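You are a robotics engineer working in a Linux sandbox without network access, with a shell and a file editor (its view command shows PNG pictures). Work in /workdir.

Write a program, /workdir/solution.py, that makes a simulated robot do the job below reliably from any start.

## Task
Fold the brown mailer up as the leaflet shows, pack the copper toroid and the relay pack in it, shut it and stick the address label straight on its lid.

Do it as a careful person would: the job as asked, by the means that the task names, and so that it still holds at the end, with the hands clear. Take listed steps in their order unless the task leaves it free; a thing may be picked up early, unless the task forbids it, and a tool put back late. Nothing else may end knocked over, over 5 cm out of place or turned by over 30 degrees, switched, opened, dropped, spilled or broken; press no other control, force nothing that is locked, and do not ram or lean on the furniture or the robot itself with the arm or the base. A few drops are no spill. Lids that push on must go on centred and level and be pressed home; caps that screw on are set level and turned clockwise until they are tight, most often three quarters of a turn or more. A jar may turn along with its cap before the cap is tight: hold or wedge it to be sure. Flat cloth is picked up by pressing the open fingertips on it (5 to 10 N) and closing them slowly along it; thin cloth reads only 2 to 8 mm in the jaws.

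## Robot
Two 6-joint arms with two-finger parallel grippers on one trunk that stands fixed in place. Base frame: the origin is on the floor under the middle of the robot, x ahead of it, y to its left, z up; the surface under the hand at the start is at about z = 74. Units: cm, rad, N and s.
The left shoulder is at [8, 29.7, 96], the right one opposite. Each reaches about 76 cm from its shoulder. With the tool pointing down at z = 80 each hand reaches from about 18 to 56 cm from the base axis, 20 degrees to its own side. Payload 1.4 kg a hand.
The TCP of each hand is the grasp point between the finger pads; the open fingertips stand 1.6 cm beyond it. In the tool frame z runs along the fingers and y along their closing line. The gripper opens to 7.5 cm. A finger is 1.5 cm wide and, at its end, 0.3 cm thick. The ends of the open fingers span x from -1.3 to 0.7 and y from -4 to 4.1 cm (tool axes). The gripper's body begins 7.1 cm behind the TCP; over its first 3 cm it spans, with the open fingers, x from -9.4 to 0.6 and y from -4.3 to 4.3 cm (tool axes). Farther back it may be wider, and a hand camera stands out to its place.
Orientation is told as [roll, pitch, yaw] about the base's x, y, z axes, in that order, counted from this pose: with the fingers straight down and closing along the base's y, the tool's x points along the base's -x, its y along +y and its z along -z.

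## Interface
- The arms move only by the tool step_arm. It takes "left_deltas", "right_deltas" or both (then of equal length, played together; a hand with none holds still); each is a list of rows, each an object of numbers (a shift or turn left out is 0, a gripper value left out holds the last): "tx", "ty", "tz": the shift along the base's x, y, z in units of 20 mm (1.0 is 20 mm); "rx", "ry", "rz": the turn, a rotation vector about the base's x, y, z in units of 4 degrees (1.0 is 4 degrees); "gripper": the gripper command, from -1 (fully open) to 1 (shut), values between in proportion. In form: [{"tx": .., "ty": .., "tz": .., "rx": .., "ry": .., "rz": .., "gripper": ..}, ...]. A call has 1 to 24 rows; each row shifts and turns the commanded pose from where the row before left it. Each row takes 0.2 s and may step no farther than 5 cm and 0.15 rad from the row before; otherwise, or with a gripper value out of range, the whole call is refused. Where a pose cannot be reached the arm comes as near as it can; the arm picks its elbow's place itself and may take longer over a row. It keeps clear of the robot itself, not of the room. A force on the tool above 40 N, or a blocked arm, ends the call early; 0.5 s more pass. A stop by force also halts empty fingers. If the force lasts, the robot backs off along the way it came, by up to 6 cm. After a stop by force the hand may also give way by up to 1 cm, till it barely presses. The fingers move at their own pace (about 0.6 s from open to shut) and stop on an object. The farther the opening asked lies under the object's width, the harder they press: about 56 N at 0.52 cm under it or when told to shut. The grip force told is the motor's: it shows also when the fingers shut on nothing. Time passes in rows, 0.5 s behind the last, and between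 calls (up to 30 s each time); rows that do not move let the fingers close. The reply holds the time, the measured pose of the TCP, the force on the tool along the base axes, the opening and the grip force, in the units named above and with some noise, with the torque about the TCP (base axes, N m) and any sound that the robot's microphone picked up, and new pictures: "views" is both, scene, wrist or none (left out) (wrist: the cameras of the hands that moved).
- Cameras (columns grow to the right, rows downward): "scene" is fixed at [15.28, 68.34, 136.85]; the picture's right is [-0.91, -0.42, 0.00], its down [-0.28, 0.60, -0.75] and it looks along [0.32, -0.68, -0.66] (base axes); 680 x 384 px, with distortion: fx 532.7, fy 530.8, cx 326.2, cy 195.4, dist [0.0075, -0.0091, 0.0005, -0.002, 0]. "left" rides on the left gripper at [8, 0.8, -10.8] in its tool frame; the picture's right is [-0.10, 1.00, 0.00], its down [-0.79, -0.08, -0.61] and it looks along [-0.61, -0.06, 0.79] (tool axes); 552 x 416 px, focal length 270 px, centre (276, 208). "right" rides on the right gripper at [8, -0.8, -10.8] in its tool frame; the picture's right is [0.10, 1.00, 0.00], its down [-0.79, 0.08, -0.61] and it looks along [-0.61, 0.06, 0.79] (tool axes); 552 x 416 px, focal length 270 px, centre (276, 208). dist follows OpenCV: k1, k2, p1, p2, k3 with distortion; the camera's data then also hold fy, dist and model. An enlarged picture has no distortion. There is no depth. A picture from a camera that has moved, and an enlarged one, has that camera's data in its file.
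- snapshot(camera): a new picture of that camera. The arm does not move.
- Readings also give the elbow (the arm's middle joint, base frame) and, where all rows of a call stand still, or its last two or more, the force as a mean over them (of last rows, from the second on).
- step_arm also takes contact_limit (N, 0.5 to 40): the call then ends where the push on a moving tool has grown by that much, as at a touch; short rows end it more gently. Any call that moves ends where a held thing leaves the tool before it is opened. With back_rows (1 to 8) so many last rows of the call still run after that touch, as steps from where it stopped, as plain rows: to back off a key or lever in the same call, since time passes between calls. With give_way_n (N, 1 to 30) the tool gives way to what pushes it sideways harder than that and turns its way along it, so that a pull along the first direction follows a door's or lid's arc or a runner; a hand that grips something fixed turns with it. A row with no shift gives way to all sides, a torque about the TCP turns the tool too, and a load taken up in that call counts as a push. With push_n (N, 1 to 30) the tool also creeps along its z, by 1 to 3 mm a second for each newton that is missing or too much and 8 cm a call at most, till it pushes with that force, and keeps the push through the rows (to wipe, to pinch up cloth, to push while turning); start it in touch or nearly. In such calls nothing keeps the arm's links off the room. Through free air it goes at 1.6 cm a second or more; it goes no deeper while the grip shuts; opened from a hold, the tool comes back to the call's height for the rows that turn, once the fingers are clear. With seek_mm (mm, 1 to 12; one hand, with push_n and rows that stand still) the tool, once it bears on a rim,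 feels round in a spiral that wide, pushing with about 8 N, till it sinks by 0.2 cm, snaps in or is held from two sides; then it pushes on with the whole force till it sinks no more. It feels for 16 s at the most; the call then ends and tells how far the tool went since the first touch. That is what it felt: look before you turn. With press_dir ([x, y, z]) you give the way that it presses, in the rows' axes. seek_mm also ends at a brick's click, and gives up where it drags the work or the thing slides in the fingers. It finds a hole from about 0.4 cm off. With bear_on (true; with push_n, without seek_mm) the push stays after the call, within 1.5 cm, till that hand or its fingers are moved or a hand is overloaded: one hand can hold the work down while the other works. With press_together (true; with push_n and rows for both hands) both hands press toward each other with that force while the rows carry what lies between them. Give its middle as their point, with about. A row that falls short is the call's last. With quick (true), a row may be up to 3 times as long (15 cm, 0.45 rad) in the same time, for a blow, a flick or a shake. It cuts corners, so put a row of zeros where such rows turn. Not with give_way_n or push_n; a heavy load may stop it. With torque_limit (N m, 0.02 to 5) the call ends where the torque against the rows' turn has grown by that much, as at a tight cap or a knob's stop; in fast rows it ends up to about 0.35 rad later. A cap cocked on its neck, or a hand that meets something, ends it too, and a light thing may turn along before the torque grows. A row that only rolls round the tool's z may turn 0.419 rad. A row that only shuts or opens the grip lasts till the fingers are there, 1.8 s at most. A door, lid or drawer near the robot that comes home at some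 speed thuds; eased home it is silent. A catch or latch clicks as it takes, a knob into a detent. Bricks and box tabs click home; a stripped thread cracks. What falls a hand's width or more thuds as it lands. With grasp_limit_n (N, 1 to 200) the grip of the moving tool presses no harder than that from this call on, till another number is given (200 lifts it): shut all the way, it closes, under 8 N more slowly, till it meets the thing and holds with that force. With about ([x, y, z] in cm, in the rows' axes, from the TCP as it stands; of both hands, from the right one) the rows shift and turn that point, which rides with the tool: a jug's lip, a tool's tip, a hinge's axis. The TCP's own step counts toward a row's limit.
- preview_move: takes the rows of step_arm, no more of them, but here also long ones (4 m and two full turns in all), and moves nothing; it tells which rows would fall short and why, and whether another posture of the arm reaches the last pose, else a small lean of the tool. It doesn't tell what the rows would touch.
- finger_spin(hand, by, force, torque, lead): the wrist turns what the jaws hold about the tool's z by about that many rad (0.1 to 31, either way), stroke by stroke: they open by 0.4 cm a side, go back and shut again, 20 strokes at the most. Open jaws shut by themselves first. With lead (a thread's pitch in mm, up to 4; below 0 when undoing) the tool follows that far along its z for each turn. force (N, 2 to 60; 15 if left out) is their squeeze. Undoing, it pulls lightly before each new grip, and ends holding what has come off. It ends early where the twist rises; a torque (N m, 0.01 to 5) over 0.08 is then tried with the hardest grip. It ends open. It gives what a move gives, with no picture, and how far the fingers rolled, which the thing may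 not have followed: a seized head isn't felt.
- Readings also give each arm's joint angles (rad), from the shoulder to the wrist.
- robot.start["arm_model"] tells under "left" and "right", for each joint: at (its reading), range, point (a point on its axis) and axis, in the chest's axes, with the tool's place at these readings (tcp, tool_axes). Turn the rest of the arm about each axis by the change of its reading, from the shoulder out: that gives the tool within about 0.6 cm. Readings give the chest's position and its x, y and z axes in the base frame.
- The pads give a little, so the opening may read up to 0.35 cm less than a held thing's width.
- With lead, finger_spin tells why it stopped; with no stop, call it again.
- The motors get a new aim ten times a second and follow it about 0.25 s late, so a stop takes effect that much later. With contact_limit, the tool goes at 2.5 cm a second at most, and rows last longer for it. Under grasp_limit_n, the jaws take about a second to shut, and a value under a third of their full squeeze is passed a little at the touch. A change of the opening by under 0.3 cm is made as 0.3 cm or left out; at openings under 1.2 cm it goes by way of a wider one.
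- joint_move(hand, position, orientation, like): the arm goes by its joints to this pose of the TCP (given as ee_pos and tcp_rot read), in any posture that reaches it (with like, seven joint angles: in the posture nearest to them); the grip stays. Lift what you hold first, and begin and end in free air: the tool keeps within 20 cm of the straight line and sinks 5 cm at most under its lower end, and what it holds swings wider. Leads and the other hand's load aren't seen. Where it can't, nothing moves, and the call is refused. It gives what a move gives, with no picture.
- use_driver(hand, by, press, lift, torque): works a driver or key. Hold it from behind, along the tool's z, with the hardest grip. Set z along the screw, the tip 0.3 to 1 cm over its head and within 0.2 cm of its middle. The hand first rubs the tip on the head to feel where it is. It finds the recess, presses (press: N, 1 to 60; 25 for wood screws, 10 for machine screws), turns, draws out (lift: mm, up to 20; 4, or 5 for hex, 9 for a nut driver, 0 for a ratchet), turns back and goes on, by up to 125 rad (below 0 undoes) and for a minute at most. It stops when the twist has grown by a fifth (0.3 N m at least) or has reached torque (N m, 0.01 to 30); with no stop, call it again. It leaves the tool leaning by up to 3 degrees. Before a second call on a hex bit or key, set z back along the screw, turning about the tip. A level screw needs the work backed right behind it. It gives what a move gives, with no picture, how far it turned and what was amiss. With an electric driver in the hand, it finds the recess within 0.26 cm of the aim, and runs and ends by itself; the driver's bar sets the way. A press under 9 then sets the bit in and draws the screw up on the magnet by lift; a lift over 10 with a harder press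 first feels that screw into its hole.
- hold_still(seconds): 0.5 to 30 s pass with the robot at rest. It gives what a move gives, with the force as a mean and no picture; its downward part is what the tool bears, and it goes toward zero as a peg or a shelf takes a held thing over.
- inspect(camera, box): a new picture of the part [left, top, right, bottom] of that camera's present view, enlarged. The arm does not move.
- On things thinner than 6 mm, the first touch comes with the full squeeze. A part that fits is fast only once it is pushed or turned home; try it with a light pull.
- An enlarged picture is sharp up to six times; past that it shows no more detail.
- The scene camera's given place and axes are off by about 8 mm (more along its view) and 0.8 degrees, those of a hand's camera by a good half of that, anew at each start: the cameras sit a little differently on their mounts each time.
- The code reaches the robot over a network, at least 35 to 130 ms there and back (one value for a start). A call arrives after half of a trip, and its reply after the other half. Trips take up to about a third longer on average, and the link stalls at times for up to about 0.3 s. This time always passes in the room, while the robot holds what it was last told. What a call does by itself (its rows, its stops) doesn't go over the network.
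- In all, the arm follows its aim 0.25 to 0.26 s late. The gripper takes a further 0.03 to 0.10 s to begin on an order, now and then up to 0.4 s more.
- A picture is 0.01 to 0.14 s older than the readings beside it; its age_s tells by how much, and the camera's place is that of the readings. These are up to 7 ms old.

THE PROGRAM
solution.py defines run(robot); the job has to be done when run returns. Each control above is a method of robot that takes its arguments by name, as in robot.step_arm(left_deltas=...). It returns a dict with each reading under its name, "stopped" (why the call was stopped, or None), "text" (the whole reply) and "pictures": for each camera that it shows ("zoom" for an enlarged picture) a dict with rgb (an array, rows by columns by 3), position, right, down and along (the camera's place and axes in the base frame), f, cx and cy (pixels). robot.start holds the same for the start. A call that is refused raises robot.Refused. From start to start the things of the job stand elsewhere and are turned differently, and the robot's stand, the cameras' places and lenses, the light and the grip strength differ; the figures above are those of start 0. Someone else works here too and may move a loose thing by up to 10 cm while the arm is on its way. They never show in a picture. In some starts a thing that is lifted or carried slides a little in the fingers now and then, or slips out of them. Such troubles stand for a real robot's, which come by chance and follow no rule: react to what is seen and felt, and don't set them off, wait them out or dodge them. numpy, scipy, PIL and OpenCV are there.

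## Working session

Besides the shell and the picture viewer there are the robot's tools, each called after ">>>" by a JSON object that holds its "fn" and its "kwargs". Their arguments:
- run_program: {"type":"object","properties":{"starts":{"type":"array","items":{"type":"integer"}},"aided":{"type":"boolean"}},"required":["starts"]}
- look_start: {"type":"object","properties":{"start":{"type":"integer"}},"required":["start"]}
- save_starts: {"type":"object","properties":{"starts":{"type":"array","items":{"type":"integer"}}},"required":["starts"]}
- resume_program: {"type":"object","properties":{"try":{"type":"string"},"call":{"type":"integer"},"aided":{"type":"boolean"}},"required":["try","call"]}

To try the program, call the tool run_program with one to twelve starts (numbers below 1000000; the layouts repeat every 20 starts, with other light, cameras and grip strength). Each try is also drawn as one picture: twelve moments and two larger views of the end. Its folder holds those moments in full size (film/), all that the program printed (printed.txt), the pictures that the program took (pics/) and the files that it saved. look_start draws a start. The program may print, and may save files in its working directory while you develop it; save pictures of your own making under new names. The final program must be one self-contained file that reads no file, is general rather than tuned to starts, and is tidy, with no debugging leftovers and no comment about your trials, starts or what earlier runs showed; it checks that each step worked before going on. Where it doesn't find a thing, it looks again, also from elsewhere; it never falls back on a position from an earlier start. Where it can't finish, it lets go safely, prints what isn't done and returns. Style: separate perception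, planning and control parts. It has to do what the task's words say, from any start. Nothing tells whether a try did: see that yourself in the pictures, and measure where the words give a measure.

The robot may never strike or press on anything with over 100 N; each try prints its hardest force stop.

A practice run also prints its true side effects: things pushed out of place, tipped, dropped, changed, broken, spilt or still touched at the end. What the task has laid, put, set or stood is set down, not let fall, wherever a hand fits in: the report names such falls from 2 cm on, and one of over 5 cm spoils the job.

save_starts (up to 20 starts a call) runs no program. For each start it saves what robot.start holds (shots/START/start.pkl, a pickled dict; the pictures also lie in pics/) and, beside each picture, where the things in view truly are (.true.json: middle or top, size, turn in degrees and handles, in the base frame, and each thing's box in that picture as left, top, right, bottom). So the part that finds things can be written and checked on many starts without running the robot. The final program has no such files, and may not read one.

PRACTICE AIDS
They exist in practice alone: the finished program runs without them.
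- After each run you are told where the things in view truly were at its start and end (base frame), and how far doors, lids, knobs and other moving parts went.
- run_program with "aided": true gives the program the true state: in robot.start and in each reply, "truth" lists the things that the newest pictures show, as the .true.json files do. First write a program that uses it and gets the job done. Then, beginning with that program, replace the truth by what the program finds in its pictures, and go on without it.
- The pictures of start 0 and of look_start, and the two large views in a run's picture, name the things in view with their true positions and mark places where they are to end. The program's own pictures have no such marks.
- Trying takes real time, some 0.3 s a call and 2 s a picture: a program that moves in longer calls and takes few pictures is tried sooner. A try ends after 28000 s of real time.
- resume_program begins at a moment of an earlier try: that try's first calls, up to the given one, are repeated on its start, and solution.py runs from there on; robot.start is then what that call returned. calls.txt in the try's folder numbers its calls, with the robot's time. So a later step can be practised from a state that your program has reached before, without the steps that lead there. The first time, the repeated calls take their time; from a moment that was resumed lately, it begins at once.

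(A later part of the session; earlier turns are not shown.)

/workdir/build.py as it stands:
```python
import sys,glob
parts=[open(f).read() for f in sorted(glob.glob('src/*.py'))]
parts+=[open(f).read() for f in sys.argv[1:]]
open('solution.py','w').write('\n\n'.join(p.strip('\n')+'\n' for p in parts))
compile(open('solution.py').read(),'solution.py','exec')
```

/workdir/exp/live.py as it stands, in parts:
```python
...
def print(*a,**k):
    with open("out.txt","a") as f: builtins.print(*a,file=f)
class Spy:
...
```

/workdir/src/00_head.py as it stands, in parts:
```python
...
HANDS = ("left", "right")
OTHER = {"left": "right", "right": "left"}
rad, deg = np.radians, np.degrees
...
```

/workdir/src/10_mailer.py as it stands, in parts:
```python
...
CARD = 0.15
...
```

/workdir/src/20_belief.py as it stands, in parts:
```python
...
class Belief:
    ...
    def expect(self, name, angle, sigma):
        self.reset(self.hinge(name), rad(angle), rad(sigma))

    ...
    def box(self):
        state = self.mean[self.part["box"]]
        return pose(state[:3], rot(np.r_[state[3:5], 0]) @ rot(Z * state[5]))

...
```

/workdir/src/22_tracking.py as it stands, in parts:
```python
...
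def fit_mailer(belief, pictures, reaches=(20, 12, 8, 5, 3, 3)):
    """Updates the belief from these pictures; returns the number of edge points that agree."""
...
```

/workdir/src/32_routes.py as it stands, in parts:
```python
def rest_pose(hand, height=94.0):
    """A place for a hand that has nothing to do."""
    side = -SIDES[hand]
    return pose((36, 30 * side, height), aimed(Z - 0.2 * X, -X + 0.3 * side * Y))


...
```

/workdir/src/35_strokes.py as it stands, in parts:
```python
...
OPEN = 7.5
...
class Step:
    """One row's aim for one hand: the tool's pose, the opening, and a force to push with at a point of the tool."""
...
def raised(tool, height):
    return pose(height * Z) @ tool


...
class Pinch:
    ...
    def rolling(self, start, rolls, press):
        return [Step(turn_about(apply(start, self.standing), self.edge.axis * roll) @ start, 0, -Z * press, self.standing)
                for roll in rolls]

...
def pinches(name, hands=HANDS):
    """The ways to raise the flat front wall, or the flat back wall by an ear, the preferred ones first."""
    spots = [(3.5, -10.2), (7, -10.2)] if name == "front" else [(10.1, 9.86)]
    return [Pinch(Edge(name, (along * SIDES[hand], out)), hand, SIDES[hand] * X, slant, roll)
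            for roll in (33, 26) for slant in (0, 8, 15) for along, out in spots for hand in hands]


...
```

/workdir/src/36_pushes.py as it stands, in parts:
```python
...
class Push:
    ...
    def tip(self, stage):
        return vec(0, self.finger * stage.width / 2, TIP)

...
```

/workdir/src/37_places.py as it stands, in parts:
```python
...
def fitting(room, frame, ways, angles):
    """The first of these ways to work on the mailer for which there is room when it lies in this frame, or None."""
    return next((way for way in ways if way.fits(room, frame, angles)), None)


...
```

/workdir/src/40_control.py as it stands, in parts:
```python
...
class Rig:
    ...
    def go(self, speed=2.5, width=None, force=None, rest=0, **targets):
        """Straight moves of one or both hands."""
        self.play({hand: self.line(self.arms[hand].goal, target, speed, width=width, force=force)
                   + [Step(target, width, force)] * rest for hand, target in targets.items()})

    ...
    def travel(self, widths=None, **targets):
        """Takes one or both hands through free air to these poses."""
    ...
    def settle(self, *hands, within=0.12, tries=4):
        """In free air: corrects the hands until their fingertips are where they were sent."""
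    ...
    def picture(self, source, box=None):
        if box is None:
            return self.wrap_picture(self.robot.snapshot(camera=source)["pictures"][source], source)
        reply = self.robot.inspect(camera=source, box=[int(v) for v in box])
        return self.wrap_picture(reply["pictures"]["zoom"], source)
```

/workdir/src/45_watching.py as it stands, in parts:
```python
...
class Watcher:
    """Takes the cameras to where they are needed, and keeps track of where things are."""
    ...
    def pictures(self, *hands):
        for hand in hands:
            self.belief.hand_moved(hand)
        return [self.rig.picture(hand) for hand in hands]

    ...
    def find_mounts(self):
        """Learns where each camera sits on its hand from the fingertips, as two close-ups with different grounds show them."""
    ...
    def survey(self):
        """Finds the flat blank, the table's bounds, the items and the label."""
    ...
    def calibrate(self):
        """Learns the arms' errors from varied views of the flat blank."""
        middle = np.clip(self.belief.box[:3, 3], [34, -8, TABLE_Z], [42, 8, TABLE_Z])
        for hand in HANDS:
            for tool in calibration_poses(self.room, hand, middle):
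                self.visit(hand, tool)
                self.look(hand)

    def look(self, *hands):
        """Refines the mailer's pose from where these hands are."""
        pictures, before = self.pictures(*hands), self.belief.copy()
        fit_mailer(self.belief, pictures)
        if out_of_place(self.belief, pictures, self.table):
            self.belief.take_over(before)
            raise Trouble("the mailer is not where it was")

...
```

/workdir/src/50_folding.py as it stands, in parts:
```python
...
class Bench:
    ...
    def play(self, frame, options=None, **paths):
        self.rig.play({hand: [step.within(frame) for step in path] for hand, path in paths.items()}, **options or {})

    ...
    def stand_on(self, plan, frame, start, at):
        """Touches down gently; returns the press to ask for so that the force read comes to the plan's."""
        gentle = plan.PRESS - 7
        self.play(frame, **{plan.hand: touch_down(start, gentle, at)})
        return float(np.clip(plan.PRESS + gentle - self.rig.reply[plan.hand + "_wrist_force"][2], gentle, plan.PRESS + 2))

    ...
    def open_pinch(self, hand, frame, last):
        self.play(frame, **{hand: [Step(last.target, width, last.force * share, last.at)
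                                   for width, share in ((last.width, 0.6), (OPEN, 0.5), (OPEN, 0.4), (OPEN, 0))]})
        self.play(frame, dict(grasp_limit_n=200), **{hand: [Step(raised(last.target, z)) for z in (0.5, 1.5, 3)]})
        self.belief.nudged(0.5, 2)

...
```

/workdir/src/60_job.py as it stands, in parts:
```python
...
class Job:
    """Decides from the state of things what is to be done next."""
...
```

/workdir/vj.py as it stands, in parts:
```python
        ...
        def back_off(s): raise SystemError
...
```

```bash
cd /workdir && sed -n 1,400p runs/130_start78/log.txt | awk '$1>=70 && $1<=82' | cut -c1-200; python3 su.py 128 | cut -c1-330; grep -h -E "rolled\[" runs/128_start*/out.txt | cut -c1-120 | head -40
```

```text
71 96.7 l4 [35.59, 4.66, 76.55] w7.47 f[-0.1, -0.1, 3.0] | [35.81, -30.86, 93.83] w0.00 f[6.7, 0.7, 1.7]
72 97.7 l2 [35.53, 4.94, 76.47] w7.47 f[-0.4, -0.8, 2.5] | [35.8, -30.87, 93.83] w0.00 f[6.1, 0.0, 1.0]
73 98.9 l2 [35.47, 4.98, 76.5] w7.47 f[-6.2, 6.5, 2.2] | [35.79, -30.87, 93.83] w0.00 f[6.4, 0.1, 1.0]
74 99.9 l2 [35.64, 4.79, 76.57] w7.47 f[-4.7, 2.9, 2.4] | [35.78, -30.87, 93.82] w0.00 f[6.4, 1.0, 1.3]
75 100.9 l2 [35.64, 4.73, 76.49] w7.47 f[0.6, -1.8, 2.2] | [35.78, -30.92, 93.81] w0.00 f[6.1, 0.4, 1.8]
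76 102.9 l7 [35.53, 4.74, 75.69] w7.47 f[-0.6, -1.4, 15.6] | [35.76, -30.92, 93.81] w0.00 f[6.4, 0.3, 0.6]
77 104.8 l6 [35.62, 4.72, 75.58] w6.96 f[-0.2, -1.6, 19.4] | [35.75, -30.93, 93.8] w0.00 f[6.1, -0.2, 2.4]
78 106.9 l5 [35.75, 4.86, 75.89] w6.63 f[-3.4, 0.9, 19.5] | [35.73, -30.93, 93.8] w0.00 f[5.7, 1.5, 1.2]
79 110.0 l9 [37.97, 5.61, 75.69] w2.67 f[-3.8, 1.8, 16.7] | [35.7, -30.93, 93.81] w0.00 f[5.0, 0.6, 1.0]
81 111.9 l5 [36.26, 5.51, 77.7] w7.47 f[2.1, -1.5, -3.7] | [35.68, -30.93, 93.81] w0.00 f[5.7, 0.8, 1.5]
82 113.4 l4 [36.64, 5.58, 80.68] w7.47 f[1.8, -1.6, -3.1] | [35.67, -30.94, 93.81] w0.00 f[6.1, 0.1, 0.9]
== 40 t676 real845 cpu182 | calibr@22 | cleari@48 <<the fingers missed the relay pack>> | cleari@74 | cleari@94 | cleari@115 | front@119 mv mv mv mv mv mv mv mv mv mv <<there is no room for the hands>> | front@241 mv mv mv mv mv mv mv mv mv mv <<there is no room for the hands>> | front@373 <<there is no room for the hands>> | fr
== 41 t100 real151 cpu22 | calibr@20 | cleari@44 | cleari@61 | front@65 mv <<the mailer was not found again>> <<the mailer was not found again>>
== 43 t1041 real1143 cpu105 | calibr@16 | cleari@42 | cleari@67 | front@71 <[77] stopped in row 3 (right hand): the force on the tool passed its limit > <<a hand was stopped>> | front@83 14 | front@99 26 | front@110 80 | back@123 | back@156 mv | back@187 | rbe@207 92 | lbe@232 89 | lfe@255 88 | rfe@273 88 | back@290 | rroll@309 
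== 44 t216 real448 cpu98 | calibr@21 | cleari@49 | cleari@70 | front@74 mv <<the mailer was not found again>> | front@109 <<there is no room for the hands>> | front@114 <<there is no room for the hands>> | front@119 <<there is no room for the hands>> | front@124 <<there is no room for the hands>> | front@129 <<there is no room f
== 45 t336 real470 cpu64 | calibr@20 | cleari@42 | cleari@67 | front@71 mv 4 | front@97 5 | front@108 5 | front@119 4 | front@130 mv 4 5 | front@153 4 | front@164 mv 4 4 | front@186 mv 4 5 | front@209 <<front: it did not work out in several tries>>
== 46 t885 real899 cpu119 | calibr@18 | cleari@40 | cleari@65 | cleari@88 | front@92 mv mv mv mv mv | front@166 mv mv mv mv mv <<the fingers did not catch the edge>> | front@229 mv mv mv mv mv <<the fingers did not catch the edge>> 3 | front@303 mv 3 mv 3 mv 3 mv 3 mv 3 <[372] stopped in row 2 (left hand): the force on the tool 
== 47 t149 real245 cpu43 | calibr@18 | cleari@42 | cleari@62 | cleari@79 | front@83 mv <<the mailer was not found again>> <<the mailer was not found again>>
== 48 t696 real778 cpu98 | calibr@18 | cleari@46 | cleari@72 | front@76 mv mv mv mv mv <<the fingers did not catch the edge>> | front@150 mv mv mv mv mv <<the fingers did not catch the edge>> | front@220 mv mv mv mv mv <<the fingers did not catch the edge>> | front@295 mv mv mv mv mv 3 | front@374 mv 3 mv 3 mv 3 mv 3 mv 3 5 | fr
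== 49 t293 real416 cpu56 | calibr@28 | cleari@56 | cleari@76 | cleari@95 | front@99 mv | front@126 13 | front@140 <[145] stopped in row 3 (right hand): the force on the tool passed its limit> <<a hand was stopped>> 13 | front@151 <[156] stopped in row 4 (right hand): the force on the tool passed its limit> <<a hand was stopped>>
== 51 t289 real402 cpu52 | calibr@22 | cleari@50 | cleari@72 | front@76 mv <<a move fell short>> | front@104 <<a move fell short>> | front@119 <<a move fell short>> | front@134 <<a move fell short>> | front@150 <<a move fell short>> | front@167 <<a move fell short>> | front@181 <<a move fell short>> | front@198 <<a move fell sho
== 52 t334 real467 cpu69 | calibr@19 | cleari@45 | cleari@68 | cleari@88 | front@92 mv <[96] stopped in row 19 (left hand): the force on the tool passed its limit > <<a hand was stopped>> | front@106 mv <[113] stopped in row 3 (left hand): the force on the tool passed its limit > <<a hand was stopped>> | front@123 <<the fingers 
== 53 t1140 real1247 cpu97 | calibr@26 | cleari@52 | cleari@77 | cleari@101 | front@105 mv 12 | front@134 8 | front@145 19 | front@156 82 | back@169 | back@204 | back@221 mv | rbe@254 89 | lbe@277 92 | lfe@302 87 | rfe@322 87 | back@341 | rroll@361 | lroll@392 | relay@421 | copper@451 | rg@481 mv 88 | lg@514 90 | tuck@534 60 | l
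     rolled[93] r tip [ 3.  -5.9  1.8] w 6.14 f [-1.8, -2.0, 20.8]  front=14
     rolled[104] r tip [ 3.3 -6.1  1.7] w 5.47 f [-7.4, -3.9, 18.7]  front=50
     rolled[91] l tip [-3.  -5.1  0.8] w 2.38 f [-2.7, 2.2, 18.2]  front=4
     rolled[102] l tip [-2.9 -4.6  0.7] w 1.76 f [-0.7, 1.5, 18.4]  front=4
     rolled[113] l tip [-3.2 -5.2  1.3] w 4.25 f [-6.0, 4.1, 20.4]  front=5
     rolled[124] l tip [-3.1 -5.4  1. ] w 3.12 f [-5.2, 4.2, 19.8]  front=4
     rolled[147] l tip [-3.1 -5.4  1.1] w 3.71 f [-3.7, 2.2, 19.5]  front=5
     rolled[158] l tip [-2.8 -4.5  0.4] w 0.39 f [-1.9, 3.3, 16.0]  front=4
     rolled[180] l tip [-3.1 -4.9  1. ] w 3.12 f [-1.8, 1.6, 19.0]  front=4
     rolled[203] l tip [-3.1 -5.4  1.1] w 3.51 f [-3.6, 3.5, 18.4]  front=5
     rolled[160] r tip [ 3.2 -5.6  1.1] w 4.80 f [-2.2, -3.0, 21.6]  
     rolled[368] r tip [ 3.2 -5.1  1.3] w 4.40 f [-2.7, -2.9, 20.1]  front=3
     rolled[442] r tip [ 2.8 -4.8  1. ] w 3.30 f [-1.7, -2.0, 17.6]  front=5
     rolled[120] r tip [ 3.1 -5.4  1.1] w 4.23 f [-0.7, -1.1, 18.8]  
     rolled[134] r tip [ 2.9 -5.2  0.6] w 2.11 f [0.4, -0.4, 16.6]  front=13
     rolled[181] l tip [-3.2 -5.7  1.3] w 5.14 f [-2.6, 0.3, 20.7]  
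     rolled[197] l tip [-3.  -5.8  1.3] w 5.22 f [-1.5, 0.7, 21.7]  
     rolled[213] l tip [-3.2 -5.8  1.4] w 5.26 f [0.3, 0.0, 19.2]  
     rolled[128] l tip [-3.1 -6.   1.6] w 5.43 f [-6.1, 2.0, 20.0]  front=12
     rolled[139] l tip [-3.  -4.4  0.4] w 0.67 f [-0.1, 0.6, 16.6]  front=8
     rolled[150] l tip [-3.1 -6.   1.7] w 5.50 f [-5.1, 2.4, 20.2]  front=41
```

```bash
cd /workdir && cat > exp/g2.py <<'EOF'
START=int(os.getcwd().split('start')[-1])
ORDER=[43,45,54,55,58,63,65,74,75,78,83,85]
def run(robot):
    spy=Spy(robot); job=Job(spy); rig,w,b=job.rig,job.watcher,job.bench
    def truth(tag):
        p=rig.picture(hand); t=spy.fresh.get('front wall')
        cv2.imwrite('g%03d_%s.jpg'%(spy.n,tag),p.rgb[...,::-1])
        return t['now'] if t else np.nan
    try:
        w.find_mounts(); w.survey(); w.calibrate()
        plan=fitting(job.room,job.belief.box,pinches('front',HANDS),job.belief.angles)
        print('plan',plan.hand,deg(plan.roll),plan.middle,plan.edge.hinge)
        hand=plan.hand; arm=rig.arms[hand]; i=ORDER.index(START); angle=0
        for k in range(4):
            grip=(8,13,20,30)[(i+k)%4]; plan.GRIP=grip; plan.PRESS=(19,13,19)[i//4]
            try:
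                rig.travel({hand:OPEN},**{hand:job.belief.box@raised(plan.start(),3.5),OTHER[hand]:rest_pose(OTHER[hand])})
                angle=truth('before')
                if angle>22: break
                job.belief.expect('front',angle,1)
                w.look(hand); frame=job.belief.box; a=rad(angle)*(angle>4)
                start,at=plan.start(a,0),plan.standing if a else plan.middle
                rig.go(speed=1,**{hand:frame@raised(start,.7+5.6*math.sin(a))}); rig.settle(hand,within=.1)
                if a: rig.go(speed=.5,**{hand:frame@raised(start,.7)})
                press=b.stand_on(plan,frame,start,at); gently=dict(grasp_limit_n=grip)
                b.play(frame,gently,**{hand:[Step(start,6.0,-Z*press,at)]*5})
                print('trial grip',grip,'press',plan.PRESS,'from %.1f'%angle,'caught %.2f'%arm.opening,'gf',rig.reply[hand+'_finger_force'])
                for r in range(3,34,3):
                    path=plan.rolling(start,rad([r-1.5,r]),press+2); b.play(frame,gently,**{hand:path})
                    s,c=[b.tip(hand,frame,p) for p in (plan.standing,plan.catching)]; t=truth('r%d'%r)
                    print('   r%2d read %4.1f front %4.1f w %.2f gf %4.1f f %s stand %s'%(r,deg(math.asin((c[2]-s[2]+CARD)/7.5)),t,arm.opening,rig.reply[hand+'_finger_force'],frame[:3,:3].T@rig.reply[hand+'_wrist_force'],s))
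                    if arm.opening<5: break
                b.open_pinch(hand,frame,path[-1])
            except Trouble as t: print(hand,grip,'trouble',t); b.back_off()
    except Exception: print('CRASH',traceback.format_exc()[-1500:])
Watcher.look=(lambda old:lambda s,*h:(fit_mailer(s.belief,s.pictures(*h)),None)[1])(None)
EOF
python3 build.py exp/live.py exp/g2.py; grep -n "def look" -A14 src/45_watching.py; grep -n "def fitting" -A12 src/37_places.py
```

```text
100:    def look(self, *hands):
101-        """Refines the mailer's pose from where these hands are."""
102-        pictures, before = self.pictures(*hands), self.belief.copy()
103-        fit_mailer(self.belief, pictures)
104-        if out_of_place(self.belief, pictures, self.table):
105-            self.belief.take_over(before)
106-            raise Trouble("the mailer is not where it was")
107-
108-    def overview(self):
109-        """Pictures of the whole mailer: from both hands, and from the scene camera if it has it in view."""
110-        self.rig.travel(dict.fromkeys(HANDS, 0), **vantages(self.room, self.belief.box, self.belief.angles))
111-        points = apply(self.belief.box, mailer_points(self.belief.angles))
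112-        scene = self.close_up("scene", np.vstack([points + 5 * way for way in (X, -X, Y, -Y, Z)]))
113-        return self.pictures(*HANDS) + ([] if scene is None else [scene])
114-
6:def fitting(room, frame, ways, angles):
7-    """The first of these ways to work on the mailer for which there is room when it lies in this frame, or None."""
8-    return next((way for way in ways if way.fits(room, frame, angles)), None)
9-
10-
11-def mailer_room(room, frames, angles):
12-    """For each frame, how far the mailer stays from the things around it, from the robot, and from toppling off the table."""
13-    shape = mailer_points(angles)
14-    shape = shape[np.unique(np.rint(shape / 2.2), axis=0, return_index=True)[1]]
15-    shape = np.vstack([shape[::3], Model(np.eye(4), angles).points[::3]])
16-    gaps = []
17-    for part in np.array_split(np.asarray(frames), len(frames) // 1000 + 1):
18-        points = shape @ np.swapaxes(part[:, :3, :3], 1, 2) + part[:, None, :3, 3]
```

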